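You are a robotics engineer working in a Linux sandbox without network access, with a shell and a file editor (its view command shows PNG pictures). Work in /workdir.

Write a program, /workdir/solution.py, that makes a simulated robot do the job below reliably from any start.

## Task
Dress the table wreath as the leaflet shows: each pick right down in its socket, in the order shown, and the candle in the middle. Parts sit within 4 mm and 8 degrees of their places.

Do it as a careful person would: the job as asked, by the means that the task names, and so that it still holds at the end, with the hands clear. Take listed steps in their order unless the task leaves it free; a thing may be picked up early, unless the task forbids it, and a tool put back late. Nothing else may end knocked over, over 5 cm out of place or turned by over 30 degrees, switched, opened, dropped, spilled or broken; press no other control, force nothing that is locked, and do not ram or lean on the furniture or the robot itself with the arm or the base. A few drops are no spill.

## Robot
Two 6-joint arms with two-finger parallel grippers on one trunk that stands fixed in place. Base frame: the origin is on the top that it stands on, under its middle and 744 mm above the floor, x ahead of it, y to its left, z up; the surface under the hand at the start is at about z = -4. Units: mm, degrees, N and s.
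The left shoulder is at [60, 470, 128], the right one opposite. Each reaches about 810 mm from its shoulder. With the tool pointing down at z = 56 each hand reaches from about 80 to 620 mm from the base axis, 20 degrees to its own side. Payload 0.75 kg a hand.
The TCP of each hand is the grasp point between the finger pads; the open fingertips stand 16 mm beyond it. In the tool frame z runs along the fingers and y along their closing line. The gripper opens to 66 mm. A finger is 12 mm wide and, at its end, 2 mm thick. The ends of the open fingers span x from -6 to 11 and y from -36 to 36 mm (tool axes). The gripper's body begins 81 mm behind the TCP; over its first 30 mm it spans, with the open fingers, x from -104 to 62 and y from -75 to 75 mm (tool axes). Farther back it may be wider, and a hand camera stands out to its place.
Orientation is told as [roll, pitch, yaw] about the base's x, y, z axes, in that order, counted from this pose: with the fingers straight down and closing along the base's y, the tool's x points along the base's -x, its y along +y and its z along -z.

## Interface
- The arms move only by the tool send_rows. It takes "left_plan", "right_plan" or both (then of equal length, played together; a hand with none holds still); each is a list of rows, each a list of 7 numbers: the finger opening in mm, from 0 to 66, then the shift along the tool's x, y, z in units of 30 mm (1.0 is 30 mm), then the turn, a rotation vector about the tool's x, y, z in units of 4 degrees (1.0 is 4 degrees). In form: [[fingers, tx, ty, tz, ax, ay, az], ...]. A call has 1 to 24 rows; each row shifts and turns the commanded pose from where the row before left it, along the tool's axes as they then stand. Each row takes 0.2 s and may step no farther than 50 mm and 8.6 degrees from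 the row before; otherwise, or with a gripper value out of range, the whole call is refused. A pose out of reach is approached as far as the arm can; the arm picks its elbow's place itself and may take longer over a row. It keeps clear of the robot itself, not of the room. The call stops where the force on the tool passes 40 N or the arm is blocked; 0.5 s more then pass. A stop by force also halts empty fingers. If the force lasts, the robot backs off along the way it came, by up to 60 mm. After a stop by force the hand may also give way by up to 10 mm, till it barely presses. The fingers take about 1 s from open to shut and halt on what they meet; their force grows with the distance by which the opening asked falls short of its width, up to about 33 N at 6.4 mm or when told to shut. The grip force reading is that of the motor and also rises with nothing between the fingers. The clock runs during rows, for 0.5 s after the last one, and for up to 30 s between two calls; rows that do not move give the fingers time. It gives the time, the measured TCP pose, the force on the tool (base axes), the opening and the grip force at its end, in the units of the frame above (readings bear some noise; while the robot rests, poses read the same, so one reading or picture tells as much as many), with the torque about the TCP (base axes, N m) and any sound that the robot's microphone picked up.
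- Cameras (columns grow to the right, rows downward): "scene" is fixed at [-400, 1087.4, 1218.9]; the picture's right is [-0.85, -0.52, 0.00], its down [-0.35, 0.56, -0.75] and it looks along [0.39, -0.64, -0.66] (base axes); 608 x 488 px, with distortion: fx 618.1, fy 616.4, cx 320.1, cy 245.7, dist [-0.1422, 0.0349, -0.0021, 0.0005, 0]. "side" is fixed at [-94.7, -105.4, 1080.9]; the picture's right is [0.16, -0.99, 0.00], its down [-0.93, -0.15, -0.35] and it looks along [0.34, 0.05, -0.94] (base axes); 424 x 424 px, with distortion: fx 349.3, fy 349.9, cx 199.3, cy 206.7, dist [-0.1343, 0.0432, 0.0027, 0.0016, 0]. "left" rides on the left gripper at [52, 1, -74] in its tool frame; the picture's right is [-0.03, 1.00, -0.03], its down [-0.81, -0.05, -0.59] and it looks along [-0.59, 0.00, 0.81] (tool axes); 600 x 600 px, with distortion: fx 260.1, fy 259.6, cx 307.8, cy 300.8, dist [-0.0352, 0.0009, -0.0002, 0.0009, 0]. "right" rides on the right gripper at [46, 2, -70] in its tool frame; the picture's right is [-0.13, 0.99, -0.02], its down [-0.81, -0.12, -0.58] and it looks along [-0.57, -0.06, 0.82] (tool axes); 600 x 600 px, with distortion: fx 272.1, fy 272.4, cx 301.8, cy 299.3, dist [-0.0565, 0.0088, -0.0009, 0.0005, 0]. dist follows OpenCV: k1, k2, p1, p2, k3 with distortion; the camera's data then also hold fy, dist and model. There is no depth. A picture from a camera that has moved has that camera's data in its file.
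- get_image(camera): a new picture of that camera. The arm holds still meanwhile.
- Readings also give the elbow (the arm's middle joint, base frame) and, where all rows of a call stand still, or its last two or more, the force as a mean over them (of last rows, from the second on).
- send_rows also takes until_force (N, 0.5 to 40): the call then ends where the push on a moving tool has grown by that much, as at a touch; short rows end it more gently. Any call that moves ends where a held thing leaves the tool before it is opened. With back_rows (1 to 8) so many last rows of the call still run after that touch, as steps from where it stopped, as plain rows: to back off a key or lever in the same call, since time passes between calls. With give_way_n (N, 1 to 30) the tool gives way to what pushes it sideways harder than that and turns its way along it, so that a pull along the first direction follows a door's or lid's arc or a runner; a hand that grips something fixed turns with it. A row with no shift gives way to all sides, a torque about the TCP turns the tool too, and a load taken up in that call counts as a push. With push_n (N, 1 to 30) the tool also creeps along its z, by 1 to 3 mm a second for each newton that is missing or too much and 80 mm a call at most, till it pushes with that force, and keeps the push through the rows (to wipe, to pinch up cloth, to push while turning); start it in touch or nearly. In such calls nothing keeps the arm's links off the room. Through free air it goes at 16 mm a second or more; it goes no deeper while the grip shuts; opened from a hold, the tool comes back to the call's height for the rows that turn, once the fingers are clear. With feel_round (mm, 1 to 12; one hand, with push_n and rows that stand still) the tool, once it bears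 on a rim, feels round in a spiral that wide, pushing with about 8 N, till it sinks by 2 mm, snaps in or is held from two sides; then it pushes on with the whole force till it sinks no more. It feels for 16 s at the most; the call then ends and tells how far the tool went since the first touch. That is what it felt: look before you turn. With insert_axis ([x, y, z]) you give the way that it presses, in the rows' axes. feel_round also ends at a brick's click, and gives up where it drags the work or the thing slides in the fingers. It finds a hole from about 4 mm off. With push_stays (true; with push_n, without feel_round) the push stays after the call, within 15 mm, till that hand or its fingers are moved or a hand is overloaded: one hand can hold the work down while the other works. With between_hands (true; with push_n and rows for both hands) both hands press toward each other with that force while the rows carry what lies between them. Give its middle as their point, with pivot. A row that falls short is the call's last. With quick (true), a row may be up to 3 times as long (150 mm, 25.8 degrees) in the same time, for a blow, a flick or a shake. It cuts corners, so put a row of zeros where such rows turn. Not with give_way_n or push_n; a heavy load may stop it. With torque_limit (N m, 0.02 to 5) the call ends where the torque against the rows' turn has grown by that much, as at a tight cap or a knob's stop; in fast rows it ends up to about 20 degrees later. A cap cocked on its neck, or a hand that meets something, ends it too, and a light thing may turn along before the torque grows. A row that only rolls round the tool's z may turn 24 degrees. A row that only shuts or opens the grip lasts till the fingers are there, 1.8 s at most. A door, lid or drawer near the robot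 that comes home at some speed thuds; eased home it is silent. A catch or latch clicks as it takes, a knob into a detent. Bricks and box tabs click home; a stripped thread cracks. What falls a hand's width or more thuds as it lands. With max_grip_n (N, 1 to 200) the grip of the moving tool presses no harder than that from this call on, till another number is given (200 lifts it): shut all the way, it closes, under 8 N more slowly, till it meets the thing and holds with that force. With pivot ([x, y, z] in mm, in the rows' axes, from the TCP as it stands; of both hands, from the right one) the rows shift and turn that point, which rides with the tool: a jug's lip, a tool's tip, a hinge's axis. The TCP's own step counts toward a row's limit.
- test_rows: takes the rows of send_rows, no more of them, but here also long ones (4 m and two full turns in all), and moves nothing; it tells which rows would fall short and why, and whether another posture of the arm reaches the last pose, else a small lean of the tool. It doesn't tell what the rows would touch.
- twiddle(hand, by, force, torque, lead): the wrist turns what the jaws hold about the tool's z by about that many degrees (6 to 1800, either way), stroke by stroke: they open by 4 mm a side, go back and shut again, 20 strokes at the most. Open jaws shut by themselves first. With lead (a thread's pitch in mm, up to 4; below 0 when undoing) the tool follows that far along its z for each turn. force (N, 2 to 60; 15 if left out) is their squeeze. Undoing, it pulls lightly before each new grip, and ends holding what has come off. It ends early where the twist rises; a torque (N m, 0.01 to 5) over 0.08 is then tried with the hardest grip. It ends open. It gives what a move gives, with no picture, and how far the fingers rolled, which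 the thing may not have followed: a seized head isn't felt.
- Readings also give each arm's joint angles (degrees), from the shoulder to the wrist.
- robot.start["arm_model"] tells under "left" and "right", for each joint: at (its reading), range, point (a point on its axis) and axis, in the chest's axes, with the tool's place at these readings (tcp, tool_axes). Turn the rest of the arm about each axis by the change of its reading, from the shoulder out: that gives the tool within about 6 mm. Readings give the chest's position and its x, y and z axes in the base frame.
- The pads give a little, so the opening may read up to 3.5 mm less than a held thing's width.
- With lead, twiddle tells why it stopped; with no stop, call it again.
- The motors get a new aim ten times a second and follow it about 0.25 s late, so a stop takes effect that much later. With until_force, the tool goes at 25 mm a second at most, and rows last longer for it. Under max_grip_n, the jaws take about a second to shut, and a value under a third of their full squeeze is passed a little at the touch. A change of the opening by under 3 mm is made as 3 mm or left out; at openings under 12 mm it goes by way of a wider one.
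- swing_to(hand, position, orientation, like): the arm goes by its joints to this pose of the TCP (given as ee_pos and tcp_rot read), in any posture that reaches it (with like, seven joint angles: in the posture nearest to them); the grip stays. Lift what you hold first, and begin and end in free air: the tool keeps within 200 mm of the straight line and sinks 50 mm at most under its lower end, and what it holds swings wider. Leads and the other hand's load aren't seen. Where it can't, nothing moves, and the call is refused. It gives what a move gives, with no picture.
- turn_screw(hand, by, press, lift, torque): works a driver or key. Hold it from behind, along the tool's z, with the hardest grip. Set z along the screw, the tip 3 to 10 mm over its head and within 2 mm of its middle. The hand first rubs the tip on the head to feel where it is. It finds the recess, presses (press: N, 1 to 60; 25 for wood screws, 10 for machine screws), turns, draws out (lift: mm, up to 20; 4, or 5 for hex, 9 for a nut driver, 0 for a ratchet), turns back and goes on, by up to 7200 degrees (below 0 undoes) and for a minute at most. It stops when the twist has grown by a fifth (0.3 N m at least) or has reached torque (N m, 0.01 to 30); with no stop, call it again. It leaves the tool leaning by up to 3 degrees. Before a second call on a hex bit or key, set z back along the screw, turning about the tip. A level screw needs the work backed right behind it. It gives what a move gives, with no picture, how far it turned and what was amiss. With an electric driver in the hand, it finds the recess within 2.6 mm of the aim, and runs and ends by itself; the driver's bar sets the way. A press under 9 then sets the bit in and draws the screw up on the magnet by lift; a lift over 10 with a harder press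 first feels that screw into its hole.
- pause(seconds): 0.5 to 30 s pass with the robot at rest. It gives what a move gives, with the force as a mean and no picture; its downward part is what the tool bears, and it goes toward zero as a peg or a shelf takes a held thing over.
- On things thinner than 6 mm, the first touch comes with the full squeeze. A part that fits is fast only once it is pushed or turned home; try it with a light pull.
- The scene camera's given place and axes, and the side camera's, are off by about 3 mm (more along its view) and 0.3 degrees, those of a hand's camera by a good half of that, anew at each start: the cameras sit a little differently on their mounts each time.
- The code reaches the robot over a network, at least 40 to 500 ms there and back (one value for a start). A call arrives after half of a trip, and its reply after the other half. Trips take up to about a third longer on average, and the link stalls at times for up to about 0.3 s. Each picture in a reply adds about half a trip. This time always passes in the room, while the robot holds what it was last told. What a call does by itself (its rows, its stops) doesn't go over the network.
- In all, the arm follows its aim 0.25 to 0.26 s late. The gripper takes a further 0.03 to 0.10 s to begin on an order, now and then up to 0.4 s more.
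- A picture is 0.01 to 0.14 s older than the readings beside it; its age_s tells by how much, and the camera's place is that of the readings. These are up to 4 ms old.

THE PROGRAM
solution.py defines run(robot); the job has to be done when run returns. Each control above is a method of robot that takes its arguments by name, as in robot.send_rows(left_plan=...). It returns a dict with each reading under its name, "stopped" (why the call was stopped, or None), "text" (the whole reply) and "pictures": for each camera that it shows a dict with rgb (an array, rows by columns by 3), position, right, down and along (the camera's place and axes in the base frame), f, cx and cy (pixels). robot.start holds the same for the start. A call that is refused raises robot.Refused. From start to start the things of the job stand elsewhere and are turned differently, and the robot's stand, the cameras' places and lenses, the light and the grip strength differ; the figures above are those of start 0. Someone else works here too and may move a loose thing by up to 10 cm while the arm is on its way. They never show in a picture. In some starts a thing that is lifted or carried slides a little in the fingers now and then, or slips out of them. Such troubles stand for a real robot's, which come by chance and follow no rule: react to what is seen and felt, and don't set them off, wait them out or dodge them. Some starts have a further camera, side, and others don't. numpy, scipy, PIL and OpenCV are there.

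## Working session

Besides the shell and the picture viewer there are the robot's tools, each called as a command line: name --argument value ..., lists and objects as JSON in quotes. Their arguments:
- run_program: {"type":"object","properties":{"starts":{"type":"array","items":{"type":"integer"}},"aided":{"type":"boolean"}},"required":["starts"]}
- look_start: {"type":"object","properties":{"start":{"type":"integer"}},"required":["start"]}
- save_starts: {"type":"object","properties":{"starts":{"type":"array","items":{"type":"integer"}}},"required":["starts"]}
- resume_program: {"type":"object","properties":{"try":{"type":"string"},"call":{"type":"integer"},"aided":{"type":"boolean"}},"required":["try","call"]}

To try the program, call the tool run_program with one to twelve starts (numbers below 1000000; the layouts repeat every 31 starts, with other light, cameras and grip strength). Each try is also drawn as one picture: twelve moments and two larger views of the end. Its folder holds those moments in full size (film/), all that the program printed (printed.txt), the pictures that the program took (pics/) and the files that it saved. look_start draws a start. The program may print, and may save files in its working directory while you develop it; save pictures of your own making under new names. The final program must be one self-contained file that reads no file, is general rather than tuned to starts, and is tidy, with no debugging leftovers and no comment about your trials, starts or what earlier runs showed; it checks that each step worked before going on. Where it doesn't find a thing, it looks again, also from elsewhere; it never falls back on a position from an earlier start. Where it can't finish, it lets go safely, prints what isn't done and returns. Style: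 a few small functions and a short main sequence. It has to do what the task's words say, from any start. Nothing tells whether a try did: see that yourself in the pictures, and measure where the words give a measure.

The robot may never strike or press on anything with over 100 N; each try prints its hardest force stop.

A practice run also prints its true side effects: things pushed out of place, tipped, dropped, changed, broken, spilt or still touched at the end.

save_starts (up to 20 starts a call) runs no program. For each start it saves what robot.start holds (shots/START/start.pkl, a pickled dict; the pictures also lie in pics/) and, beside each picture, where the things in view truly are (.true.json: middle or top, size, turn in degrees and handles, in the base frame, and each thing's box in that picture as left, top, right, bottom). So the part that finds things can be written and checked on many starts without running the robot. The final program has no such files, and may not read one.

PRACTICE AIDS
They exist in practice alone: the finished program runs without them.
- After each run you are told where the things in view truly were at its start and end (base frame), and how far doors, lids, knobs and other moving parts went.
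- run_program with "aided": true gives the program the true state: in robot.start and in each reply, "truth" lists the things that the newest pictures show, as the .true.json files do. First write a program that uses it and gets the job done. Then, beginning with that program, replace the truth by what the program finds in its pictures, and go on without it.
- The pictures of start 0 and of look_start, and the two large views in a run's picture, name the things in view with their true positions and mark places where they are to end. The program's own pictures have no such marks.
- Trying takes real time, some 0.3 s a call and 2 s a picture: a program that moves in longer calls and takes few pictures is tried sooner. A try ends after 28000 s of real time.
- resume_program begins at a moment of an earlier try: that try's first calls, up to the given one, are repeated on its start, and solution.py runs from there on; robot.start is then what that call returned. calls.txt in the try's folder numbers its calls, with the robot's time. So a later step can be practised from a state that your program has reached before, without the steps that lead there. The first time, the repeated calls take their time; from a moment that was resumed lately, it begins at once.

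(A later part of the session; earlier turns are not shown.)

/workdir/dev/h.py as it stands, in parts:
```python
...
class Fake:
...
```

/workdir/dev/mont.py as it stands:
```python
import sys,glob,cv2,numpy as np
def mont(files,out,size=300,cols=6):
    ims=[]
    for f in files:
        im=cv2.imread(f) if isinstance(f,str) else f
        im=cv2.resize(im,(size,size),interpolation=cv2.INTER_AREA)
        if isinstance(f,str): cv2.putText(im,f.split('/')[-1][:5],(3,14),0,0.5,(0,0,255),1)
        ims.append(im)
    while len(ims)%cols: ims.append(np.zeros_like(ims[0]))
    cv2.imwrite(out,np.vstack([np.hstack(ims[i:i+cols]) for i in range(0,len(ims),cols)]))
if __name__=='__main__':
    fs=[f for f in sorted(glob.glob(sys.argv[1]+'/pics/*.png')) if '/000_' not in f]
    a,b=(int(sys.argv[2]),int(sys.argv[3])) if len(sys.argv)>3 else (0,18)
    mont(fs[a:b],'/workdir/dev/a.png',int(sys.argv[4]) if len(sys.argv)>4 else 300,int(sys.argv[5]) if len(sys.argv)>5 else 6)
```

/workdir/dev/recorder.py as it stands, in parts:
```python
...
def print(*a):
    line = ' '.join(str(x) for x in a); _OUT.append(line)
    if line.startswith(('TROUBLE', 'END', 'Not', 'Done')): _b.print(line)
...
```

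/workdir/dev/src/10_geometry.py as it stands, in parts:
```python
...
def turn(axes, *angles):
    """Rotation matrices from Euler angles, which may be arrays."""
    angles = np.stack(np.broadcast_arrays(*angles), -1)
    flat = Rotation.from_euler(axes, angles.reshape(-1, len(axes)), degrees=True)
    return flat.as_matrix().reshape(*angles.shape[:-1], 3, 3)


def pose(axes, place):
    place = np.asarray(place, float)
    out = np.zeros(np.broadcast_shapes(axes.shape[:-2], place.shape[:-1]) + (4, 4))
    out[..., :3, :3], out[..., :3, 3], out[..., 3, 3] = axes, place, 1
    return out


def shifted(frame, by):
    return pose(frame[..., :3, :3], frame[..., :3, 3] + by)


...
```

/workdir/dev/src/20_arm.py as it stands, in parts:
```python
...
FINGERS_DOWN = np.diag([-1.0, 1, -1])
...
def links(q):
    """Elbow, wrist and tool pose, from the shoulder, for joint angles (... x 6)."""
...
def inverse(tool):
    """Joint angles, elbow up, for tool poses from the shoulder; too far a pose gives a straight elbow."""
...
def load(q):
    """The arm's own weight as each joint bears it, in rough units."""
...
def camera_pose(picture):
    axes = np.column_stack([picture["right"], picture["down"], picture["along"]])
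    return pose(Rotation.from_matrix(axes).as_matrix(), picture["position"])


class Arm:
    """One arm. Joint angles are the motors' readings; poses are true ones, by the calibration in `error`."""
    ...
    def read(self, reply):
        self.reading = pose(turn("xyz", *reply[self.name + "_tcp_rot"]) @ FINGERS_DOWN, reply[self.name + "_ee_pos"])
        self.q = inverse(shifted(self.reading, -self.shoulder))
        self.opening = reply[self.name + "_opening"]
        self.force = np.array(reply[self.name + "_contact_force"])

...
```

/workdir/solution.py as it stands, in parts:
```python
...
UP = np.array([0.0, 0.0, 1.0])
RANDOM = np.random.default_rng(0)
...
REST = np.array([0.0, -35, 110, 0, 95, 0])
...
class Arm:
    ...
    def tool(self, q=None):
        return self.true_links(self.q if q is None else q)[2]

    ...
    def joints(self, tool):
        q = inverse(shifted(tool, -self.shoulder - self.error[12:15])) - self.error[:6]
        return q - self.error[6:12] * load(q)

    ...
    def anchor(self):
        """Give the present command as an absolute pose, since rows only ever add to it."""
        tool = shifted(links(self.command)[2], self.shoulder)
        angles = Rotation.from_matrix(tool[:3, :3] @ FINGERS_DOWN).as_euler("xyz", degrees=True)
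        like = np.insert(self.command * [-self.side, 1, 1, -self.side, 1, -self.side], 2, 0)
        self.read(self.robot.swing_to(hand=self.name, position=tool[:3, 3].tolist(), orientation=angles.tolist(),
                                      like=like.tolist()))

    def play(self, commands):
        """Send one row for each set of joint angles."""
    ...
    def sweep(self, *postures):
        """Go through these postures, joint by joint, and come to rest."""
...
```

View /workdir/dev/a.png

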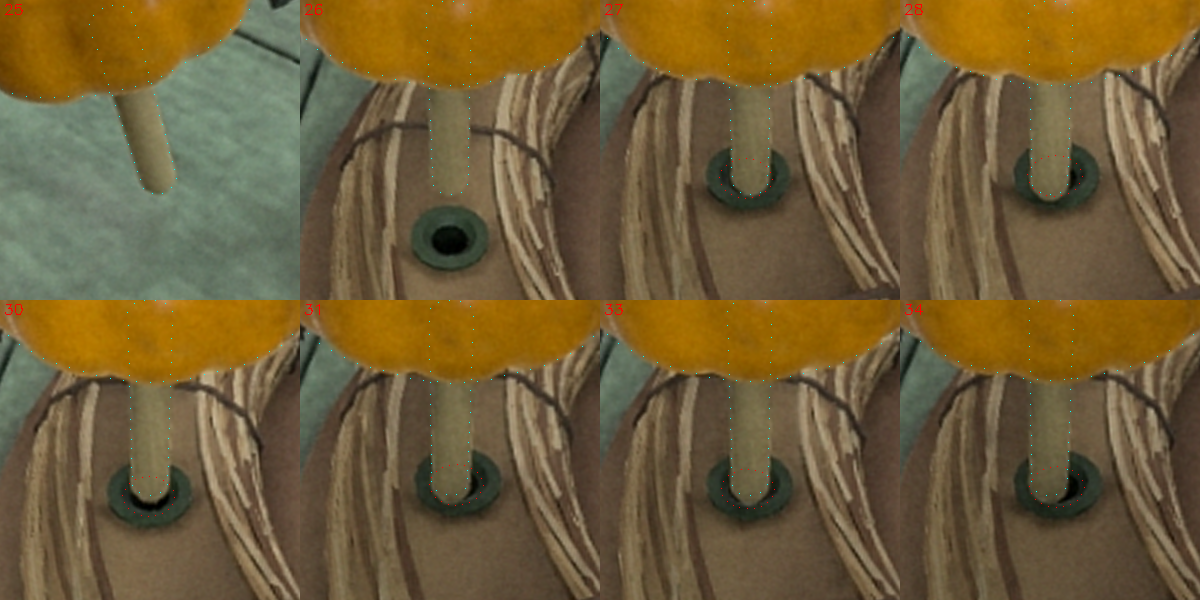

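View /workdir/dev/b.png

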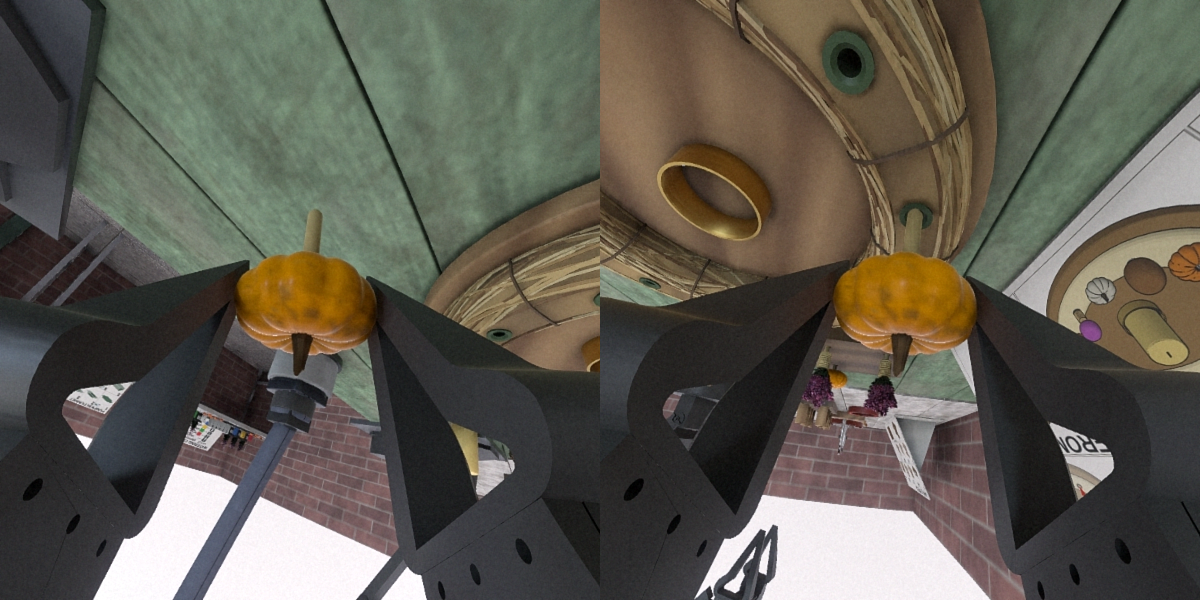

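```bash
cd /workdir; cat > dev/g.py <<'EOF'
exec(open('/workdir/dev/h.py').read())
GL,D=pickle.load(open(f'/workdir/runs/{sys.argv[1]}/dbg.pkl','rb'))
for i in range(int(sys.argv[2]),int(sys.argv[3])):
    n,free,a,b,q,c,tr=GL[i]
    print(i,n[0],int(free),'want',b-a,'err',q-b,'q-c',q-c)
print(q,load(q),tr)
EOF
python3 dev/g.py 010_start5 3 42
```

```text
3 l 0 want [ 0.   -8.11 -4.45  1.79 11.57 -5.24] err [-0.19  0.34 -0.21  0.23 -0.21 -0.48] q-c [-0.34  1.42  0.44  0.12 -0.56 -0.26]
4 l 1 want [-0.05 -0.4   2.12 -0.47 -2.6   0.92] err [-0.09  0.49 -0.35 -0.02  0.05 -0.3 ] q-c [ 0.04  2.95 -0.55  0.32  0.43 -0.6 ]
5 l 1 want [ 0.03  0.11  2.13 -0.21 -2.3   1.21] err [ 0.13  0.52 -0.21 -0.12  0.2   0.06] q-c [-0.15  0.63 -0.62  0.21  0.61 -0.42]
6 l 1 want [-0.13 -0.52  0.21  0.12 -0.2  -0.06] err [ 0.08  0.25  0.43 -0.08 -0.11  0.12] q-c [ 0.16  3.01 -0.11 -0.19  0.43  0.01]
7 l 1 want [-0.08 -0.25 -0.43  0.08  0.11 -0.12] err [-0.02 -0.02 -0.69  0.29  0.5  -0.14] q-c [ 0.11  2.89  0.15  0.33  0.28 -0.25]
8 l 1 want [ 0.02  0.02  0.69 -0.29 -0.5   0.14] err [-0.03 -0.01 -0.06  0.14 -0.05  0.02] q-c [-0.07  1.64 -0.34  0.39  0.42 -0.1 ]
9 l 1 want [ 0.03  0.01  0.06 -0.14  0.05 -0.02] err [-0.01  0.06  0.35  0.07 -0.15 -0.04] q-c [-0.21  1.72  0.04  0.41  0.11 -0.15]
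10 l 0 want [ 0.01  0.15  0.15 -0.21 -0.51  0.34] err [ 0.02  0.07 -0.06  0.14  0.22 -0.18] q-c [-0.02  0.48 -0.16  0.52  0.66 -0.63]
11 l 0 want [-0.02  0.05  0.33 -0.22 -0.58  0.35] err [ 0.    0.01 -0.43  0.3   0.53 -0.42] q-c [-0.04  0.42 -0.53  0.68  0.97 -0.87]
12 l 0 want [-0.    0.12  0.69 -0.38 -0.89  0.59] err [-0.04 -0.17 -0.38  0.16  0.17 -0.46] q-c [-0.08  0.24 -0.48  0.53  0.61 -0.91]
13 l 0 want [ 0.   -0.61 -1.62  0.45  2.07 -0.95] err [ 0.01  0.11 -0.1   0.2  -0.02 -0.29] q-c [-0.03  3.    0.44  0.04  0.06 -0.07]
14 l 1 want [ 0.03 -0.37 -0.78 -0.03  1.42  0.04] err [-0.03  0.15 -0.28  0.15  0.05 -0.11] q-c [-0.07  3.04  0.27  0.26  0.13 -0.22]
15 l 1 want [ 0.03  0.3   3.03 -1.2  -3.45  1.73] err [-0.04  0.25 -0.34 -0.16  0.08  0.03] q-c [-0.09  0.67 -0.45  0.22  0.52 -0.41]
16 l 1 want [ 0.04 -0.25  0.34  0.16 -0.08 -0.03] err [ 0.11 -0.04  0.08 -0.08 -0.02  0.17] q-c [-0.1   2.95 -0.23 -0.24  0.28  0.07]
17 l 1 want [-0.11  0.04 -0.08  0.08  0.02 -0.17] err [ 0.1  -0.04  0.07 -0.05 -0.06  0.23] q-c [ 0.22  1.72  0.45 -0.01  0.24  0.13]
18 l 1 want [-0.1   0.04 -0.07  0.05  0.06 -0.23] err [-0.07  0.02 -0.03  0.11 -0.21  0.08] q-c [0.11 0.59 0.39 0.15 0.09 0.3 ]
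19 l 1 want [ 0.07 -0.02  0.03 -0.11  0.21 -0.08] err [ 0.01 -0.01 -0.04 -0.12 -0.02  0.07] q-c [-0.13  1.76  0.03  0.16  0.09 -0.01]
20 l 0 want [-0.01  0.23  0.53 -0.03 -0.63  0.24] err [ 0.05 -0.01 -0.12 -0.1  -0.18  0.22] q-c [ 0.05  0.57 -0.38 -0.1   0.3  -0.21]
21 l 0 want [-0.05  0.13  0.38  0.01 -0.17 -0.05] err [-0.02 -0.1  -0.4   0.08  0.06 -0.06] q-c [ 0.12  0.47 -0.67  0.07  0.55 -0.14]
22 l 0 want [ 0.   -0.63 -1.59  0.48  2.05 -0.98] err [-0.02  0.03  0.15  0.24 -0.28 -0.28] q-c [-0.01  3.    0.55  0.03 -0.18 -0.02]
23 l 1 want [ 0.16 -0.55 -0.62 -0.06  1.64 -0.18] err [-0.08  0.12 -0.19  0.38  0.09 -0.07] q-c [-0.21  3.07  0.21  0.38  0.19 -0.15]
24 l 1 want [-0.01  0.8   2.05 -1.21 -2.93  1.36] err [-0.02 -0.08 -0.01  0.49 -0.12 -0.4 ] q-c [-0.04  0.5  -0.27  0.7   0.37 -0.82]
25 l 1 want [ 0.02  0.08  0.01 -0.49  0.12  0.4 ] err [ 0.02  0.11 -0.07 -0.12 -0.09  0.33] q-c [-0.01  0.64 -0.06  0.38  0.06 -0.34]
26 l 1 want [-0.02 -0.11  0.07  0.12  0.09 -0.33] err [-0.02 -0.31  0.34  0.03 -0.24  0.04] q-c [-0.04  2.72  0.07 -0.18  0.02  0.3 ]
27 l 1 want [ 0.02  0.31 -0.34 -0.03  0.24 -0.04] err [-0.03 -0.32  0.4   0.2  -0.31 -0.22] q-c [-0.06  0.28  0.68  0.31 -0.21 -0.31]
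28 l 1 want [ 0.03  0.32 -0.4  -0.2   0.31  0.22] err [-0.01  0.04  0.27 -0.05 -0.25 -0.18] q-c [-0.19  0.44  0.79  0.38 -0.34 -0.65]
29 l 0 want [ 0.01  0.18  0.22 -0.11 -0.4   0.5 ] err [-0.01  0.01 -0.11 -0.09 -0.16  0.31] q-c [-0.04  0.44 -0.17  0.31  0.25 -0.27]
30 l 0 want [ 0.01  0.12  0.37  0.   -0.19 -0.13] err [-0.04 -0.11 -0.25  0.02 -0.15 -0.05] q-c [-0.07  0.32 -0.32  0.12  0.27 -0.2 ]
31 l 0 want [ 0.   -0.65 -1.57  0.49  2.04 -1.  ] err [-0.01 -0.2   0.42  0.22 -0.15 -0.16] q-c [-0.04  2.65  1.11  0.03 -0.39  0.13]
32 l 1 want [ 0.23 -0.5  -0.73 -0.02  1.61 -0.2 ] err [ 0.11  0.1  -0.2   0.11  0.39 -0.19] q-c [-0.07  2.94  0.48  0.21  0.15  0.1 ]
33 l 1 want [-0.25  1.02  1.67 -0.54 -2.8   1.17] err [ 0.03  0.32 -0.82  0.18  0.6  -0.07] q-c [ 0.16  0.74 -0.88  0.58  1.02 -0.64]
34 l 1 want [-0.03 -0.32  0.82 -0.18 -0.6   0.07] err [ 0.04 -0.05  0.12 -0.29 -0.34 -0.02] q-c [ 0.06  2.85 -0.24  0.21  0.38 -0.24]
35 l 1 want [-0.04  0.05 -0.12  0.29  0.34  0.02] err [-0.    0.12 -0.5   0.33  0.27 -0.04] q-c [ 0.15  0.73  0.06  0.13  0.27 -0.27]
36 l 1 want [ 0.   -0.12  0.5  -0.33 -0.27  0.04] err [ 0.    0.11 -0.5   0.23  0.24 -0.18] q-c [ 0.02  2.99 -0.8   0.57  0.75 -0.4 ]
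37 l 1 want [-0.   -0.11  0.5  -0.23 -0.24  0.18] err [ 0.02 -0.02  0.11  0.13 -0.2  -0.14] q-c [ 0.04  2.93 -0.48  0.6   0.46 -0.36]
38 l 0 want [-0.02  0.24  0.37 -0.29 -0.45  0.45] err [ 0.   -0.28  0.25 -0.25 -0.34  0.32] q-c [ 0.02  0.41 -0.28  0.3   0.2  -0.3 ]
39 l 0 want [-0.    0.41  0.01  0.16 -0.02 -0.14] err [ 0.02 -0.46  0.13 -0.26 -0.16  0.33] q-c [ 0.04  0.23 -0.   -0.26  0.18  0.11]
40 l 0 want [ 0.   -0.65 -1.56  0.5   2.03 -1.01] err [-0.02 -0.13  0.53  0.17 -0.44 -0.27] q-c [-0.01  2.8   0.79  0.18 -0.28 -0.1 ]
41 l 1 want [ 0.08 -0.23 -1.33  0.36  2.01 -0.6 ] err [-0.01  0.08  0.01  0.2   0.1  -0.12] q-c [-0.13  3.    0.27  0.21  0.26  0.06]
[-43.37  37.19  61.83 -20.51  60.97  55.6 ] [0.   1.34 1.05 0.2  0.21 0.  ] [[-0.02  0.41 -0.58  0.32  0.2  -0.05]
 [ 0.05  0.55 -0.48  0.11  0.38 -0.39]]
```

```bash
cd /workdir; grep -v -e settle -e follow runs/010_start2/out.txt | cut -c1-170 | head -150
```

```text
grain -94.82157
  found pumpkin [([344.0, -321.0, 45.0], 4, 0.88), ([307.0, 277.0, 45.0], 1, 0.88), ([48.0, -283.0, 43.0], 3, 0.81)]
  found candle [([-9.0, 225.0, 39.0], 1, 0.81)]
  found gourd [([246.0, 185.0, 47.0], 0, 0.85), ([60.0, 170.0, 43.0], 1, 0.8), ([358.0, -490.0, 43.0], 2, 0.69)]
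  found pine cone [([417.0, -302.0, 57.0], 11, 0.75), ([272.0, -340.0, 58.0], 2, 0.72), ([232.0, 264.0, 56.0], 0, 0.65)]
  found heather [([317.0, 201.0, 76.0], 4, 0.65), ([402.0, -223.0, 76.0], 4, 0.65), ([330.0, -247.0, 77.0], 8, 0.64)]
  costs [[4.6, 4.5, 4.5], [3.5, 3.0, 3.0], [1.9, 1.8, 1.9]]
MOVE pumpkin right -> 0 lean 31 call 51
    close [-0.3 -0.5 -0.1] [-0. -0.  1.] 0.79 truth [-0.4  1.3 -0.6] tilt 0 mine 3
    at [-0.3  0.5  0.3] 0.73
    gripped 41.410733897484306
      held [-0.7  0.5  2.7] [19.2 -0.5 43.2] moved [-3.  -0.   2.6] 0.77 truth [-3.   1.9  2.3] tilt 37 mine 35 pic25
      held [-0.8  0.3  3. ] [19.3 -1.1 43.3] moved [ 0.1 -0.6  0.2] 0.37 truth [-3.4  1.   2.3] tilt 2 mine 1 pic26
      lower 1.5 [-0.3  0.3 -0.6] [0.7 1.7 3.8]
      lower 4 [ 1.  -0.8 -2.5] [ 0.  -0.6  5.6]
      lower 6.5 [ 1.   0.4 -2.8] [-2.  -7.3  6.8] pic28
      held [-0.6  0.3  2.8] [21.6 -1.5 42. ] moved [ 2.4 -0.3 -1.4] 0.45 truth [-2.3  1.8  1.8] tilt 3 mine 3 pic29
      lower 1.5 [ 0.1 -0.8 -1.1] [0.1 0.1 3.1]
      lower 4 [-0.2 -1.  -2.7] [ 0.9 -0.8  3.8]
      lower 6.5 [ 0.2 -0.2 -5.8] [0.  0.5 3.3]
      held [-0.8  0.2  2.8] [21.1 -1.9 42.2] moved [-0.5 -0.4  0.2] 0.37 truth [-3.   1.4  2. ] tilt 1 mine 1 pic31
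      lower 15.292484467549222 [ -0.1  -0.8 -13.3] [-0.3  1.2  3.2]
    left [ 0.3 -1.2 -0.2] [ 0.1 -0.1  1. ] 0.78 truth [ 1.   1.1 -0.4] tilt 3 mine 6
  costs [[4.5, 4.5], [3.0, 3.0]]
MOVE pumpkin left -> 4 lean 31 call 93
    close [-0.1  0.6  0.2] [-0.  -0.1  1. ] 0.78 truth [-0.3 -1.7  0.3] tilt 0 mine 4
    at [-0.1 -0.3  0.3] 0.7
    gripped 41.710088600357686
      held [-0.4  0.8  2.1] [18.4  2.1 43. ] moved [-5.5  1.5  3.2] 0.76 truth [0.  2.9 0.6] tilt 50 mine 48 pic36
      held [-0.3  0.7  2.3] [20.   2.1 42.6] moved [ 1.6  0.1 -0.5] 0.4 truth [-0.7  2.1  1.7] tilt 2 mine 2 pic37
      lower 1.5 [ 0.3 -1.  -1.5] [ 2.8 -1.6  2.7]
      lower 4 [ 1.  -0.6 -2.4] [ 4.3 -5.   1.3]
      lower 6.5 [ 0.3 -1.5 -4.7] [ 1.4 -1.2  2.5]
      held [-0.3  0.7  2.4] [20.4  2.2 42.4] moved [ 0.3  0.  -0.1] 0.33 truth [-1.1  1.5  1.8] tilt 0 mine 0 pic39
      lower 17.56359100108518 [ -0.4  -1.8 -16.9] [ 1.1 -0.8  2.4]
    left [-0.  -0.3 -0.7] [-0.1 -0.   1. ] 0.77 truth [-1.3 -0.3  0.1] tilt 0 mine 4
  costs [[4.5]]
MOVE pumpkin right -> 8 lean 24 call 125
    close [ 0.3  0.  -0.2] [0.1 0.  1. ] 0.81 truth [0.8 0.8 1.1] tilt 0 mine 5
    at [ 0.4 -0.   0.1] 0.77
    gripped 41.11137919461093
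      held [0.6 0.3 1.3] [16.4 -1.6 43.5] moved [-2.7 -1.3  1. ] 0.67 truth [-1.2  1.6  1.8] tilt 23 mine 23 pic44
      held [0.5 0.3 1.4] [16.  -3.  43.7] moved [-0.4 -1.4  0.2] 0.52 truth [-1.4  0.9 -1.3] tilt 2 mine 2 pic45
      lower 1.5 [-0.5 -1.3 -1.6] [0.9 4.9 0.7]
      lower 4 [-0.5 -0.8 -4. ] [-0.7 -0.1  3.5]
      lower 6.5 [-0.2 -0.6 -4.2] [-1.3 -4.3  3.2]
      held [0.5 0.5 1.7] [16.1 -1.4 43.9] moved [0.1 1.6 0.3] 0.65 truth [-1.   0.7 -0.6] tilt 2 mine 2 pic47
      lower 17.56359100108518 [  1.1  -0.4 -17.3] [-0.4 -2.8  0. ]
    left [ 0.1 -0.4 -0. ] [ 0. -0.  1.] 0.78 truth [-1.1  0.8 -0.5] tilt 0 mine 2
  costs [[1.6]]
MOVE candle left -> 12 lean 31 call 157
    close [-10.4  -3.1 -14.7] [-0.9 -0.4  0.2] 0.11 truth [-40.9 -15.1  12.5] tilt 0 mine 78
TROUBLE the candle is not where it was 163
  found pumpkin [([350.0, 23.0, 61.0], 2, 0.84), ([251.0, -142.0, 62.0], 3, 0.81), ([158.0, 27.0, 62.0], 0, 0.8)]
  found candle [([-61.0, 207.0, 30.0], 0, 0.6), ([-60.0, 207.0, 57.0], 1, 0.44)]
  found gourd [([246.0, 185.0, 46.0], 2, 0.83), ([60.0, 170.0, 44.0], 0, 0.79), ([358.0, -490.0, 42.0], 3, 0.69)]
  found pine cone [([417.0, -302.0, 57.0], 8, 0.79), ([271.0, -340.0, 58.0], 1, 0.7), ([232.0, 265.0, 57.0], 3, 0.65)]
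  found heather [([330.0, -247.0, 76.0], 6, 0.65), ([401.0, -224.0, 76.0], 4, 0.65), ([318.0, 202.0, 76.0], 4, 0.65)]
  costs [[1.6]]
MOVE candle left -> 12 lean 31 call 214
    close [0.  0.  7.1] [0. 0. 1.] 0.91 truth [ 0.4 -0.  -0.5] tilt 0 mine 0
    at [-1.3 -0.4  0.9] 0.91
    gripped 43.1070772137668
      route 33 23.5 20
      held [12.6  0.6 20.1] [32.7  0.5 54.8] moved [ 0.9  1.  -0.7] 0.65 truth [-0.2  0.1 -1. ] tilt 12 mine 13 pic76
      held [12.5  0.6 20. ] [32.5  0.7 54.8] moved [-0.2  0.2  0. ] 0.22 truth [-0.1  0.7 -1.3] tilt 1 mine 0 pic77
      lower 1.5 [-0.2  0.3 -3.4] [0.6 1.  1.7]
      lower 4 [ 0.1 -0.7 -4.4] [-5.1  9.  -2.7]
      lower 6.5 [-0.2 -1.7 -5.2] [ 5.7 -9.1 -0.7]
      held [12.7  0.6 20. ] [33.3  0.7 54.3] moved [ 0.8 -0.  -0.5] 0.25 truth [-0.5  0.2 -1.1] tilt 1 mine 1 pic79
      lower 13.535567848064595 [  0.8  -1.6 -12.8] [ 0.7 -1.9  2.4]
    left [1.2 0.6 0.1] [ 0. -0.  1.] 0.64 truth [ 0.1 -0.6 -0.6] tilt 0 mine 1
  costs [[2.8, 2.6, 2.6], [1.9, 1.6, 1.6], [1.6, 1.6, 1.7]]
MOVE gourd right -> 2 lean 31 call 247
    close [-0.1 -0.2 -1.4] [-0. -0.  1.] 0.45 truth [ 0.  -0.5  1.3] tilt 0 mine 2
    at [ 0.3  0.2 -0.2] 0.69
    gripped 37.61890766108816
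      held [ 0.4  0.8 -1.3] [23.7  3.  38.5] moved [-0.9  2.8 -0.4] 0.73 truth [-1.4 -0.9  2.7] tilt 18 mine 19 pic84
      held [ 0.7  0.9 -1.3] [23.4  3.2 38.7] moved [-0.2  0.1  0.3] 0.49 truth [ 0.2 -0.2  1.7] tilt 4 mine 1 pic85
      lower 1.5 [ 0.1 -0.3 -2.4] [0.7 0.7 3.1]
      lower 4 [ 0.6  0.5 -2.3] [-7.1 -6.5  2.1]
      lower 6.5 [ 1.1  2.8 -2.7] [ 0.8 -0.4  7.5] pic87
      held [ 0.9  1.  -1.7] [25.8  3.5 37. ] moved [ 2.3  0.3 -1.7] 0.52 truth [0.1 0.2 2.6] tilt 7 mine 3 pic88
      lower 1.5 [-0.7 -0.1 -0.7] [-0.5 -0.3  2.6]
      lower 4 [-0.5  0.4 -2.8] [-0.5  0.3  3.2]
      lower 6.5 [-0.8  0.4 -5.1] [0.1 0.9 2.7]
      held [ 0.8  0.9 -2. ] [25.7  3.4 36.8] moved [-0.1 -0.1 -0.3] 0.51 truth [0.2 0.4 1.4] tilt 2 mine 0 pic90
      lower 15.362101652305938 [ -0.6   0.7 -15. ] [0.6 0.7 2.7]
    left [-0.7 -0.3 -0.3] [-0.  0.  1.] 0.73 truth [-0.1  1.9 -0.8] tilt 0 mine 1
  costs [[2.6, 2.6], [1.6, 1.6]]
MOVE gourd left -> 10 lean 31 call 291
    close [ 0.   0.3 -0.5] [0. 0. 1.] 0.79 truth [-0.2 -0.8 -0.7] tilt 0 mine 1
    at [-0.7 -0.2 -0.3] 0.49
    gripped 38.21761706683491
      held [-0.7  0.6  2.9] [21.8 -0.1 43.1] moved [-1.1 -0.3  2.5] 0.61 truth [ 1.2 -0.   0.5] tilt 12 mine 9 pic95
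      held [-0.2  0.6  2.4] [23.8 -0.2 41.8] moved [ 2.  -0.1 -1.3] 0.63 truth [-0.5  1.   0.3] tilt 3 mine 3 pic96
      lower 1.5 [-0.5 -0.7 -2.5] [-2.6  7.5 -0.2]
      lower 4 [ 0.2 -0.8 -3.1] [ 1.7 -2.1  2.8]
      lower 6.5 [-0.1 -0.4 -6.7] [ 0.6 -3.6  2.9]
      held [-0.1  0.6  2.3] [22.9 -0.2 42.2] moved [-0.8 -0.   0.4] 0.58 truth [ 0.4  1.  -0.1] tilt 1 mine 1 pic98
      lower 17.56359100108518 [ -0.9  -1.9 -16.2] [ 0.7 -2.4  3.3]
    left [ 0.1  0.5 -0.1] [-0.  0.  1.] 0.75 truth [-0.2  0.2 -0.9] tilt 0 mine 1
  costs [[2.6]]
MOVE gourd left -> 6 lean 31 call 325
    close [-0.5  0.5  0.3] [ 0. -0.  1.] 0.78 truth [ 0.4 -0.7 -0.4] tilt 0 mine 1
    at [0.  0.3 0.1] 0.51
    gripped 37.61890766108816
      held [-0.4  0.7  0.6] [20.5 -0.6 41.7] moved [-3.8  1.1  4.3] 0.79 truth [-1.  -1.5  1.3] tilt 19 mine 15 pic103
      held [-0.3  0.7  0.4] [20.5 -0.3 41.5] moved [ 0.   0.3 -0.1] 0.55 truth [-1.7 -0.4  1. ] tilt 4 mine 0 pic104
      lower 1.5 [-0.1 -0.3 -0.6] [ 1.  -1.5  2.9]
      lower 4 [ 0.2 -0.6 -2. ] [ 1.1 -2.6  4.8]
      lower 6.5 [ 1.1 -1.7 -3. ] [ 0.  -1.2  6.3] pic106
      held [-0.5  0.7 -0.5] [22.5  0.6 39.5] moved [ 2.   0.9 -2. ] 0.55 truth [-1.  -0.5  1.4] tilt 6 mine 3 pic107
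      lower 1.5 [ 0.5 -0.2 -1.9] [ 0.  -1.7  3.6]
      lower 4 [-0.5 -0.3 -4.9] [ 0.4 -3.3  3.2]
      lower 6.5 [ 0.   0.5 -7.6] [-2.2  5.4  0.8]
      held [-0.5  0.7 -0.5] [22.5  0.6 39.4] moved [ 0. -0. -0.] 0.07 truth [-0.6 -0.8  1.2] tilt 2 mine 0 pic109
      lower 15.084107274317667 [  0.1   0.4 -15.1] [ 0.5 -0.9  3.2]
    left [-0.8 -0.6 -0.3] [-0.  0.  1.] 0.69 truth [-0.  -0.6 -0.7] tilt 0 mine 0
  costs [[1.7, 1.7, 1.8], [1.8, 1.8, 1.9], [3.5, 1.7, 1.7]]
MOVE pine cone right -> 1 lean 31 call 365
    close [-0.  -0.7 -0. ] [-0.  0.  1.] 0.73 truth [-1.1  1.4 -0.2] tilt 0 mine 3
    at [ 0.4  0.3 -0.1] 0.64
    gripped 36.42148884959463
      held [-0.7  0.3  0.9] [25.3 -1.2 50.6] moved [-3.2 -1.2  1.4] 0.81 truth [-2.3  1.2  1.3] tilt 8 mine 9 pic114
      held [-0.6  0.2  0.8] [26.9 -1.2 49.7] moved [ 1.5  0.1 -0.9] 0.55 truth [-1.2  1.2  0.2] tilt 2 mine 2 pic115
      lower 1.5 [-0.  -0.6 -0.1] [-0.4  0.6  2.8]
      lower 4 [ 1.5 -0.2 -2.9] [0.5 1.9 3.2]
      lower 6.5 [ 0.5  0.  -5.7] [ 0.8 -0.6  3. ]
      held [-0.5  0.3  0.8] [27.7 -1.2 49.2] moved [ 0.9 -0.1 -0.4] 0.28 truth [-0.8  1.3  0.1] tilt 1 mine 1 pic117
      lower 17.56359100108518 [  1.4   0.9 -15.8] [-0.4  0.7  3.8]
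    left [-0.4 -2.2 -0.3] [ 0. -0.  1.] 0.68 truth [ 0.1  1.1 -0.8] tilt 2 mine 1
  costs [[1.8, 1.9], [1.7, 1.7]]
MOVE pine cone left -> 5 lean 31 call 399
    close [-0.1  0.2  0.6] [-0.1 -0.   1. ] 0.69 truth [-1.6 -1.  -1.5] tilt 0 mine 5
    at [ 0.4  1.1 -0.1] 0.67
    gripped 35.922564344805664
      held [3.  0.8 1.1] [33.3  3.9 48.2] moved [ 2.9  3.6 -0.4] 0.85 truth [-1.3 -1.8  0.4] tilt 35 mine 35 pic122
      held [3.3 0.7 0.4] [34.7  3.9 46.8] moved [ 1.4 -0.  -1.4] 0.74 truth [-0.8  0.  -0.3] tilt 1 mine 2 pic123
      lower 1.5 [ 0.7  1.1 -1.1] [ 0.5 -0.8  2.4]
      lower 4 [ 1.1 -0.5 -3.3] [-1.7  2.8  2.7]
      lower 6.5 [-0.2 -0.2 -7. ] [ 0.  -1.   2.5]
      held [3.3 0.8 0. ] [34.4  4.  46.7] moved [-0.4  0.2 -0.1] 0.65 truth [-0.7  0.1  0. ] tilt 0 mine 1 pic125
      lower 17.56359100108518 [  0.9   0.4 -17.3] [-0.1 -1.7  3.5]
    left [-1.  -0.7 -0.1] [0. 0. 1.] 0.66 truth [ 1.3  1.  -0.9] tilt 0 mine 2
  costs [[1.9]]
MOVE pine cone right -> 9 lean 31 call 430
    close [ 0.1  0.3 -1.7] [-0. -0.  1.] 0.79 truth [ 0.2 -0.   0.4] tilt 0 mine 2
    at [-0.   0.8 -0.3] 0.69
    gripped 37.0201982553414
```

```bash
cd /workdir; cat > dev/j.py <<'EOF'
exec(open('/workdir/dev/h.py').read())
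def jac(q):
    T=links(q)[2];J=np.zeros((6,6))
    for i in range(6):
        d=np.zeros(6);d[i]=1e-3;U=links(q+d)[2]
        J[:3,i]=(U-T)[:3,3]/1000/np.radians(1e-3);J[3:,i]=Rotation.from_matrix(U[:3,:3]@T[:3,:3].T).as_rotvec()/np.radians(1e-3)
    return J
def calls(d):
    L=pickle.load(open(f'/workdir/runs/{d}/log.pkl','rb'));rob=Fake(L[0][2]);arms={n:Arm(rob,n) for n in('left','right')};cmd={};out=[];t=0
    for k,(n,kw,o) in enumerate(L):
        if isinstance(o,str): continue
        if n=='swing_to':
            a=arms[kw['hand']];cmd[a.name]=pose(turn('xyz',*kw['orientation'])@FINGERS_DOWN,np.array(kw['position'])-a.shoulder);a.read(o)
        if n=='send_rows':
          for a in arms.values():
            if a.name+'_plan' not in kw: continue
            C=[cmd[a.name]]
            for r in kw[a.name+'_plan']: C.append(C[-1]@pose(Rotation.from_rotvec(np.array(r[4:])*4,degrees=True).as_matrix(),np.array(r[1:4])*30))
            cmd[a.name]=C[-1];q0=a.q;a.read(o)
            out.append(dict(k=k,arm=a.name,C=inverse(np.array(C)),q0=q0,q=a.q,qr=np.delete(o[a.name+'_joint angles'],2)*[-a.side,1,1,-a.side,1,-a.side],tau=jac(a.q).T@np.r_[a.force,o[a.name+'_torque']],dt=o['t']-t,F=a.force,text=o['text']))
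        t=o.get('t',t)
    return out
if __name__=='__main__':
    O=calls(sys.argv[1])
    for c in O:
        if int(sys.argv[2])<=c['k']<int(sys.argv[3]): print(c['k'],len(c['C'])-1,'%.1f'%c['dt'],'dc',(c['C'][-1]-c['C'][0])[:5],'dq',(c['q']-c['q0'])[:5],'q-c',(c['q']-c['C'][-1])[:5],'tau',c['tau'][:5],'%.2f'%abs(c['qr']-c['q']).max())
EOF
python3 dev/j.py 010_start5 64 100
```

```text
64 4 1.4 dc [-0.26 -1.93  1.86 -0.57 -2.62] dq [-0.14  0.09  1.77 -0.48 -2.55] q-c [ 0.04  2.95 -0.55  0.32  0.43] tau [ 1.31 -0.11 -3.04  0.08 -2.58] 0.09
66 5 2.0 dc [ 0.35  2.95  1.99 -0.21 -2.28] dq [ 0.16  0.63  1.92 -0.33 -2.1 ] q-c [-0.15  0.63 -0.62  0.21  0.61] tau [-0.23 -1.6  -1.64 -0.23 -0.59] 0.05
67 4 1.4 dc [-0.36 -2.65  0.13  0.44 -0.12] dq [-0.04 -0.27  0.64  0.03 -0.31] q-c [ 0.16  3.01 -0.11 -0.19  0.43] tau [-0.46  1.92  0.58 -0.06 -0.39] 0.11
68 4 1.4 dc [-0.05 -0.15 -1.38 -0.16  0.75] dq [-0.1  -0.27 -1.12  0.37  0.61] q-c [0.11 2.89 0.15 0.33 0.28] tau [0.11 2.46 1.75 0.3  0.32] 0.12
69 4 1.4 dc [ 0.17  1.26  1.12 -0.21 -0.69] dq [-0.02  0.01  0.63 -0.15 -0.55] q-c [-0.07  1.64 -0.34  0.39  0.42] tau [-0.07 -0.46 -1.72 -0.16 -1.19] 0.19
70 4 1.5 dc [ 0.16 -0.    0.04 -0.08  0.21] dq [ 0.02  0.07  0.41 -0.07 -0.11] q-c [-0.21  1.72  0.04  0.41  0.11] tau [ 0.64 -0.65 -2.24 -0.05 -1.55] 0.11
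72 4 1.7 dc [-0.16  1.45  0.29 -0.19 -0.84] dq [ 0.03  0.22  0.1  -0.07 -0.29] q-c [-0.02  0.48 -0.16  0.52  0.66] tau [-0.06 -0.92  0.97  0.02  1.28] 0.04
73 4 1.4 dc [ 0.    0.12  0.27 -0.08 -0.36] dq [-0.02  0.06 -0.1   0.08 -0.05] q-c [-0.04  0.42 -0.53  0.68  0.97] tau [-0.55 -1.08  0.11 -0.18  0.7 ] 0.13
74 4 1.5 dc [-0.    0.12  0.27 -0.08 -0.36] dq [-0.04 -0.06  0.32 -0.23 -0.73] q-c [-0.08  0.24 -0.48  0.53  0.61] tau [-0.19 -2.59 -1.98 -0.36 -0.44] 0.12
76 5 1.9 dc [-0.04 -3.27 -2.65  1.14  2.59] dq [ 0.01 -0.51 -1.72  0.65  2.05] q-c [-0.03  3.    0.44  0.04  0.06] tau [-0.23  2.58  1.78  0.17  0.35] 0.14
77 4 1.5 dc [ 0.04 -0.26 -0.88 -0.1   1.4 ] dq [ 0.   -0.22 -1.05  0.12  1.47] q-c [-0.07  3.04  0.27  0.26  0.13] tau [-0.22  2.76  1.59  0.16  0.11] 0.05
79 5 2.0 dc [-0.    2.93  3.41 -1.32 -3.76] dq [-0.02  0.56  2.69 -1.36 -3.38] q-c [-0.09  0.67 -0.45  0.22  0.52] tau [ 0.13 -1.57 -1.42 -0.15 -0.44] 0.08
80 4 1.4 dc [ 0.16 -2.57  0.2   0.54  0.14] dq [ 0.15 -0.29  0.42  0.08 -0.09] q-c [-0.1   2.95 -0.23 -0.24  0.28] tau [ 0.33  0.22 -2.19 -0.19 -1.89] 0.16
81 4 1.4 dc [-0.33  1.22 -0.69 -0.2   0.  ] dq [-0.01 -0.01 -0.    0.04 -0.04] q-c [ 0.22  1.72  0.45 -0.01  0.24] tau [-0.39  1.7   2.28  0.15  1.28] 0.15
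82 4 1.4 dc [-0.06  1.2  -0.04  0.    0.  ] dq [-0.16  0.06 -0.11  0.16 -0.15] q-c [0.11 0.59 0.39 0.15 0.09] tau [-0.31 -0.5   0.24 -0.14  0.55] 0.06
83 4 1.4 dc [ 0.32 -1.21  0.35 -0.25  0.19] dq [ 0.08 -0.03 -0.01 -0.24  0.19] q-c [-0.13  1.76  0.03  0.16  0.09] tau [-0.31  1.23  1.07  0.14  0.31] 0.10
85 4 1.8 dc [-0.14  1.41  0.82  0.13 -1.03] dq [ 0.04  0.22  0.41 -0.13 -0.81] q-c [ 0.05  0.57 -0.38 -0.1   0.3 ] tau [-0.33 -1.44 -0.61 -0.2   0.11] 0.07
86 4 1.4 dc [-0.14  0.13  0.26 -0.09 -0.36] dq [-0.06  0.03 -0.02  0.09 -0.11] q-c [ 0.12  0.47 -0.67  0.07  0.55] tau [ 0.1  -2.98 -2.01 -0.28 -0.33] 0.09
88 5 2.0 dc [ 0.12 -3.12 -2.66  0.76  2.5 ] dq [-0.02 -0.6  -1.44  0.72  1.77] q-c [-0.01  3.    0.55  0.03 -0.18] tau [0.42 3.17 1.94 0.38 0.21] 0.10
89 4 1.4 dc [ 0.28 -0.51 -0.47 -0.03  1.36] dq [ 0.08 -0.43 -0.81  0.32  1.73] q-c [-0.21  3.07  0.21  0.38  0.19] tau [0.   2.55 1.51 0.19 0.11] 0.09
91 5 2.0 dc [-0.2   3.29  2.52 -1.05 -3.23] dq [-0.03  0.72  2.04 -0.73 -3.05] q-c [-0.04  0.5  -0.27  0.7   0.37] tau [-0.1  -1.45 -1.2  -0.19 -0.28] 0.13
92 4 1.4 dc [-0.    0.05 -0.27 -0.29  0.34] dq [ 0.03  0.19 -0.06 -0.61  0.03] q-c [-0.01  0.64 -0.06  0.38  0.06] tau [-0.55 -0.03  0.96 -0.    0.79] 0.09
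93 4 1.4 dc [-0.   -2.5   0.28  0.71 -0.11] dq [-0.03 -0.42  0.41  0.15 -0.16] q-c [-0.04  2.72  0.07 -0.18  0.02] tau [ 0.25 -0.32 -3.13 -0.35 -2.47] 0.06
94 4 1.5 dc [ 0.    2.44 -0.55 -0.33  0.16] dq [-0.01 -0.01  0.06  0.17 -0.07] q-c [-0.06  0.28  0.68  0.31 -0.21] tau [-0.67  0.92  2.98  0.1   2.06] 0.12
95 4 1.4 dc [ 0.16  0.19 -0.24 -0.31  0.19] dq [ 0.02  0.36 -0.13 -0.24  0.06] q-c [-0.19  0.44  0.79  0.38 -0.34] tau [-1.54  1.47  3.53  0.09  2.34] 0.08
97 4 1.8 dc [-0.16  0.2   1.07 -0.13 -1.15] dq [-0.    0.19  0.11 -0.2  -0.56] q-c [-0.04  0.44 -0.17  0.31  0.25] tau [-0.02 -2.33 -2.04 -0.29 -0.63] 0.06
98 4 1.4 dc [ 0.    0.13  0.26  0.2  -0.36] dq [-0.03  0.01  0.12  0.02 -0.34] q-c [-0.07  0.32 -0.32  0.12  0.27] tau [-0.21 -2.39 -2.32 -0.43 -0.83] 0.05
```

```bash
cd /workdir; cat > dev/j2.py <<'EOF'
__name__='x'
exec(open('/workdir/dev/j.py').read())
for d in ('010_start5','010_start2'):
    O=calls(d);L=pickle.load(open(f'/workdir/runs/{d}/log.pkl','rb'));rob=Fake(L[0][2]);arms={n:Arm(rob,n) for n in('left','right')}
    after=[]
    for c in O:
        if c['k']+1<len(L) and L[c['k']+1][0]=='get_image':
            a=arms[c['arm']];p=L[c['k']+1][2]['pictures'][a.name]
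            q=inverse(shifted(camera_pose(p)@np.linalg.inv(a.mount),-a.shoulder));after.append(q-c['q'])
    after=np.array(after);print('after',after.std(0),abs(after).max(0))
    still=np.array([c['q']-c['q0'] for c in O if abs(c['C']-c['C'][0]).max()<1e-6]);print('still',len(still),still.std(0));print(still[:8])
print(L[70][2]['text']);print(L[71][2]['text'][:1500]);print(L[71][2].keys())
EOF
python3 dev/j2.py; ls dev; cat runs/007_start3/printed.txt | head -30
```

```text
after [0.04 0.05 0.08 0.06 0.07 0.07] [0.27 0.16 0.27 0.23 0.2  0.26]
still 5 [0.12 0.05 0.08 0.15 0.2  0.11]
[[-0.2   0.06  0.09 -0.04 -0.02 -0.02]
 [ 0.03 -0.02 -0.13  0.05  0.11  0.03]
 [ 0.05 -0.01 -0.11 -0.09  0.16  0.2 ]
 [-0.03 -0.07 -0.08 -0.04  0.07 -0.04]
 [ 0.18 -0.08 -0.    0.33  0.56 -0.13]]
after [0.04 0.05 0.08 0.06 0.09 0.07] [0.15 0.22 0.36 0.21 0.29 0.26]
still 27 [0.1  0.13 0.19 0.28 0.22 0.32]
[[ 0.02  0.03 -0.01  0.05  0.08 -0.1 ]
 [-0.04  0.14  0.08  0.1  -0.09 -0.06]
 [ 0.    0.01  0.01 -0.01 -0.02  0.01]
 [-0.01  0.02  0.03  0.18 -0.07  0.06]
 [-0.03 -0.17  0.09  0.37  0.09 -0.33]
 [ 0.03  0.31 -0.04 -0.08  0.26  0.05]
 [ 0.02 -0.03  0.03 -0.03 -0.04 -0.06]
 [-0.05 -0.16  0.08 -0.15 -0.09  0.33]]
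taken
t: 160.6
left_ee_pos: [261.5, 468.2, 289.8]
left_tcp_rot: [0.0, -10.2, -0.1]
left_contact_force: [4.9, -0.1, 5.0]
left_torque: [-0.05, 0.16, -0.03]
left_opening: 62.1
left_finger_force: 0.1
left_joint angles: [0.6, -35.0, 0.0, 109.8, 0.0, 95.0, 0.4]
left_elbow: [-63.0, 471.1, 408.0]
right_ee_pos: [249.5, -147.7, 97.8]
right_tcp_rot: [3.5, -25.5, -16.8]
right_contact_force: [0.5, 1.2, 2.8]
right_torque: [-0.12, 0.08, -0.09]
right_opening: 41.2
right_finger_force: 11.7
right_joint angles: [72.8, 5.4, 0.0, 113.1, -29.3, 60.9, 103.1]
right_elbow: [85.7, -385.9, 421.0]
right joints allow a turn about the tool's z of: [70.0, -270.0]
chest position: [0.0, -0.1, 128.0]
chest axes: [[1.0, 0.0, 0.0], [0.0, 1.0, 0.0], [0.0, 0.0, 1.0]]
dict_keys(['stopped', 'text', 't', 'left_ee_pos', 'left_tcp_rot', 'left_contact_force', 'left_torque', 'left_opening', 'left_finger_force', 'left_joint angles', 'left_elbow', 'right_ee_pos', 'right_tcp_rot', 'right_contact_force', 'right_torque', 'right_opening', 'right_finger_force', 'right_joint angles', 'right_elbow', "right joints allow a turn about the tool's z of", 'chest position', 'chest axes', 'truth', 'pictures'])
a.png
an1.py
an2.py
an3.py
b.png
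build.sh
cal3.py
cols.pkl
common.py
d.py
g.py
h.py
j.py
j2.py
m_left.png
m_right.png
m_scene.png
m_side.png
mont.py
probe2.py
probe_lib.py
recorder.py
rect.py
rect2.py
src
t1.py
t10.py
t2.py
t3.py
t4.py
t5.py
t6.py
t7.py
t8.py
t9.py
  servo [[0.4, 0.3, 1.2]]
  grip 33.2 22.5
tcp [386.6 284.8  56.7] F [3.4, -1.6, -2.9] part [386.0, 285.0, 48.0] t1 y42.0 op 33.1
  grip 60.1 0.0
tcp [387.7 284.7 183.8] F [0.9, 0.0, -3.6] part [385.0, 287.0, 37.0] t8 y42.0 op 60.1
  servo [[0.5, -0.6, 0.9], [-0.5, 0.2, -0.2]]
  grip 33.1 27.1
tcp [277.2 415.2  92.2] F [1.3, -0.6, -5.5] part [278.0, 415.0, 82.0] t1 y-109.0 op 32.1
  grip 60.0 0.1
tcp [278.8 414.3 180.4] F [0.9, -1.0, -3.5] part [218.0, 439.0, 23.0] t133 y-88.0 op 60.0
```

```bash
cd /workdir; cat > dev/exp1.py <<'EOF'

def run(robot):
    arms = [Arm(robot, name) for name in ("left", "right")]
    for arm in arms:
        arm.anchor(); arm.sweep(REST)
    arm = arms[0]
    T = shifted(arm.tool(np.array([-43.37, 37.19, 61.83, -20.51, 60.97, 55.6])), 90 * UP)
    q0 = arm.joints(T); down = (arm.joints(shifted(T, -10 * UP)) - q0) / 10
    arm.sweep(q0); c0 = arm.command
    def go(tag, cs):
        arm.play(list(cs)); GL.append((tag, arm.command, arm.q, arm.force))
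    for i in range(6): go('still', [c0] * 3)
    for rep in range(2):
        for z in np.r_[np.arange(0, 20, 1.), np.arange(20, 0, -1.)]: go('slow', [c0 + z * down])
    for n in (1, 2, 4, 8, 16):
        for rep in range(5):
            arm.play([c0 - 5 * down - [0, 3, 0, 0, 0, 0]] * 2)
            go(f'ramp{n}', np.linspace(c0 + 3 * down + [0, 1, 0, 0, 0, 0], c0 + 13 * down + [0, 1, 0, 0, 0, 0], n + 1))
    band = np.array([0.17, 1.25, 0.55, 0.25, 0.3, 0.3])
    for n in (8, 16):
        for rep in range(8):
            arm.play([c0 + RANDOM.normal(size=6)] * 2)
            go(f'dither{n}', [c0 + (-1) ** k * band * a for k, a in enumerate(np.linspace(4, 0.5, n))] + [c0])
EOF
cat dev/src/[12345]*.py dev/exp1.py dev/recorder.py > solution.py
```

```text
(no output)
```

run_program --starts '[5]' --aided true

```text
start 5: the program crashed; ended at 89 s after 94 calls; force stops 0; side effects: none; picture: runs/011_start5/film.png
truly, at the start (base frame, mm): straw wreath middle [342.0, 2.0, 16.0], turned -111.0 degrees; pumpkin pick middle [162.0, 316.0, 24.0], turned -165.0 degrees; pine cone pick middle [226.0, -439.0, 6.0], turned -171.0 degrees; gourd pick middle [453.0, 249.0, 30.0], turned 155.0 degrees; heather pick middle [437.0, -235.0, 44.0], turned 26.0 degrees; pumpkin pick middle [354.0, -315.0, 29.0], turned 115.0 degrees; pine cone pick middle [376.0, 257.0, 37.0], turned 25.0 degrees; gourd pick middle [122.0, -83.0, 26.0], turned -100.0 degrees; heather pick middle [529.0, 238.0, 44.0], turned -176.0 degrees; pumpkin pick middle [540.0, 323.0, 29.0], turned -152.0 degrees; pine cone pick middle [431.0, -320.0, 37.0], turned 171.0 degrees; gourd pick middle [462.0, 331.0, 30.0], turned 174.0 degrees; heather pick middle [360.0, -229.0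, 44.0], turned -2.0 degrees; pillar candle middle [139.0, -320.0, 32.0], turned 120.0 degrees; pick holder middle [356.0, -273.0, 4.0], turned -94.0 degrees; leaflet middle [655.0, -33.0, 132.0], turned -99.0 degrees
truly, at the end (base frame, mm): straw wreath middle [342.0, 2.0, 16.0], turned -111.0 degrees; pumpkin pick middle [162.0, 316.0, 24.0], turned -165.0 degrees; pine cone pick middle [226.0, -439.0, 6.0], turned -171.0 degrees; gourd pick middle [453.0, 249.0, 30.0], turned 155.0 degrees; heather pick middle [437.0, -235.0, 44.0], turned 26.0 degrees; pumpkin pick middle [354.0, -315.0, 29.0], turned 115.0 degrees; pine cone pick middle [376.0, 257.0, 37.0], turned 25.0 degrees; gourd pick middle [122.0, -83.0, 26.0], turned -100.0 degrees; heather pick middle [529.0, 238.0, 44.0], turned -176.0 degrees; pumpkin pick middle [540.0, 323.0, 29.0], turned -152.0 degrees; pine cone pick middle [431.0, -320.0, 37.0], turned 171.0 degrees; gourd pick middle [462.0, 331.0, 30.0], turned 174.0 degrees; heather pick middle [360.0, -229.0, 44.0], turned -2.0 degrees; pillar candle middle [139.0, -320.0, 32.0], turned 120.0 degrees; leaflet middle [655.0, -33.0, 132.0], turned -99.0 degrees; pick holder middle [457.0, 290.0, 4.0], turned -96.0 degrees
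Traceback (most recent call last):
  File "solution.py", line 674, in run
    try: _run(REC)
         ~~~~^^^^^
  File "solution.py", line 628, in run
    arm.play([c0 - 5 * down - [0, 3, 0, 0, 0, 0]] * 2)
    ~~~~~~~~^^^^^^^^^^^^^^^^^^^^^^^^^^^^^^^^^^^^^^^^^^
  File "solution.py", line 205, in play
    reply = self.robot.send_rows(**{self.name + "_plan": batch.tolist()}, max_grip_n=self.squeeze)
  File "solution.py", line 664, in call
    try: o = getattr(s._r, name)(**kw)
             ~~~~~~~~~~~~~~~~~~~^^^^^^
Refused: row 1 steps farther than a row can; nothing moved
```

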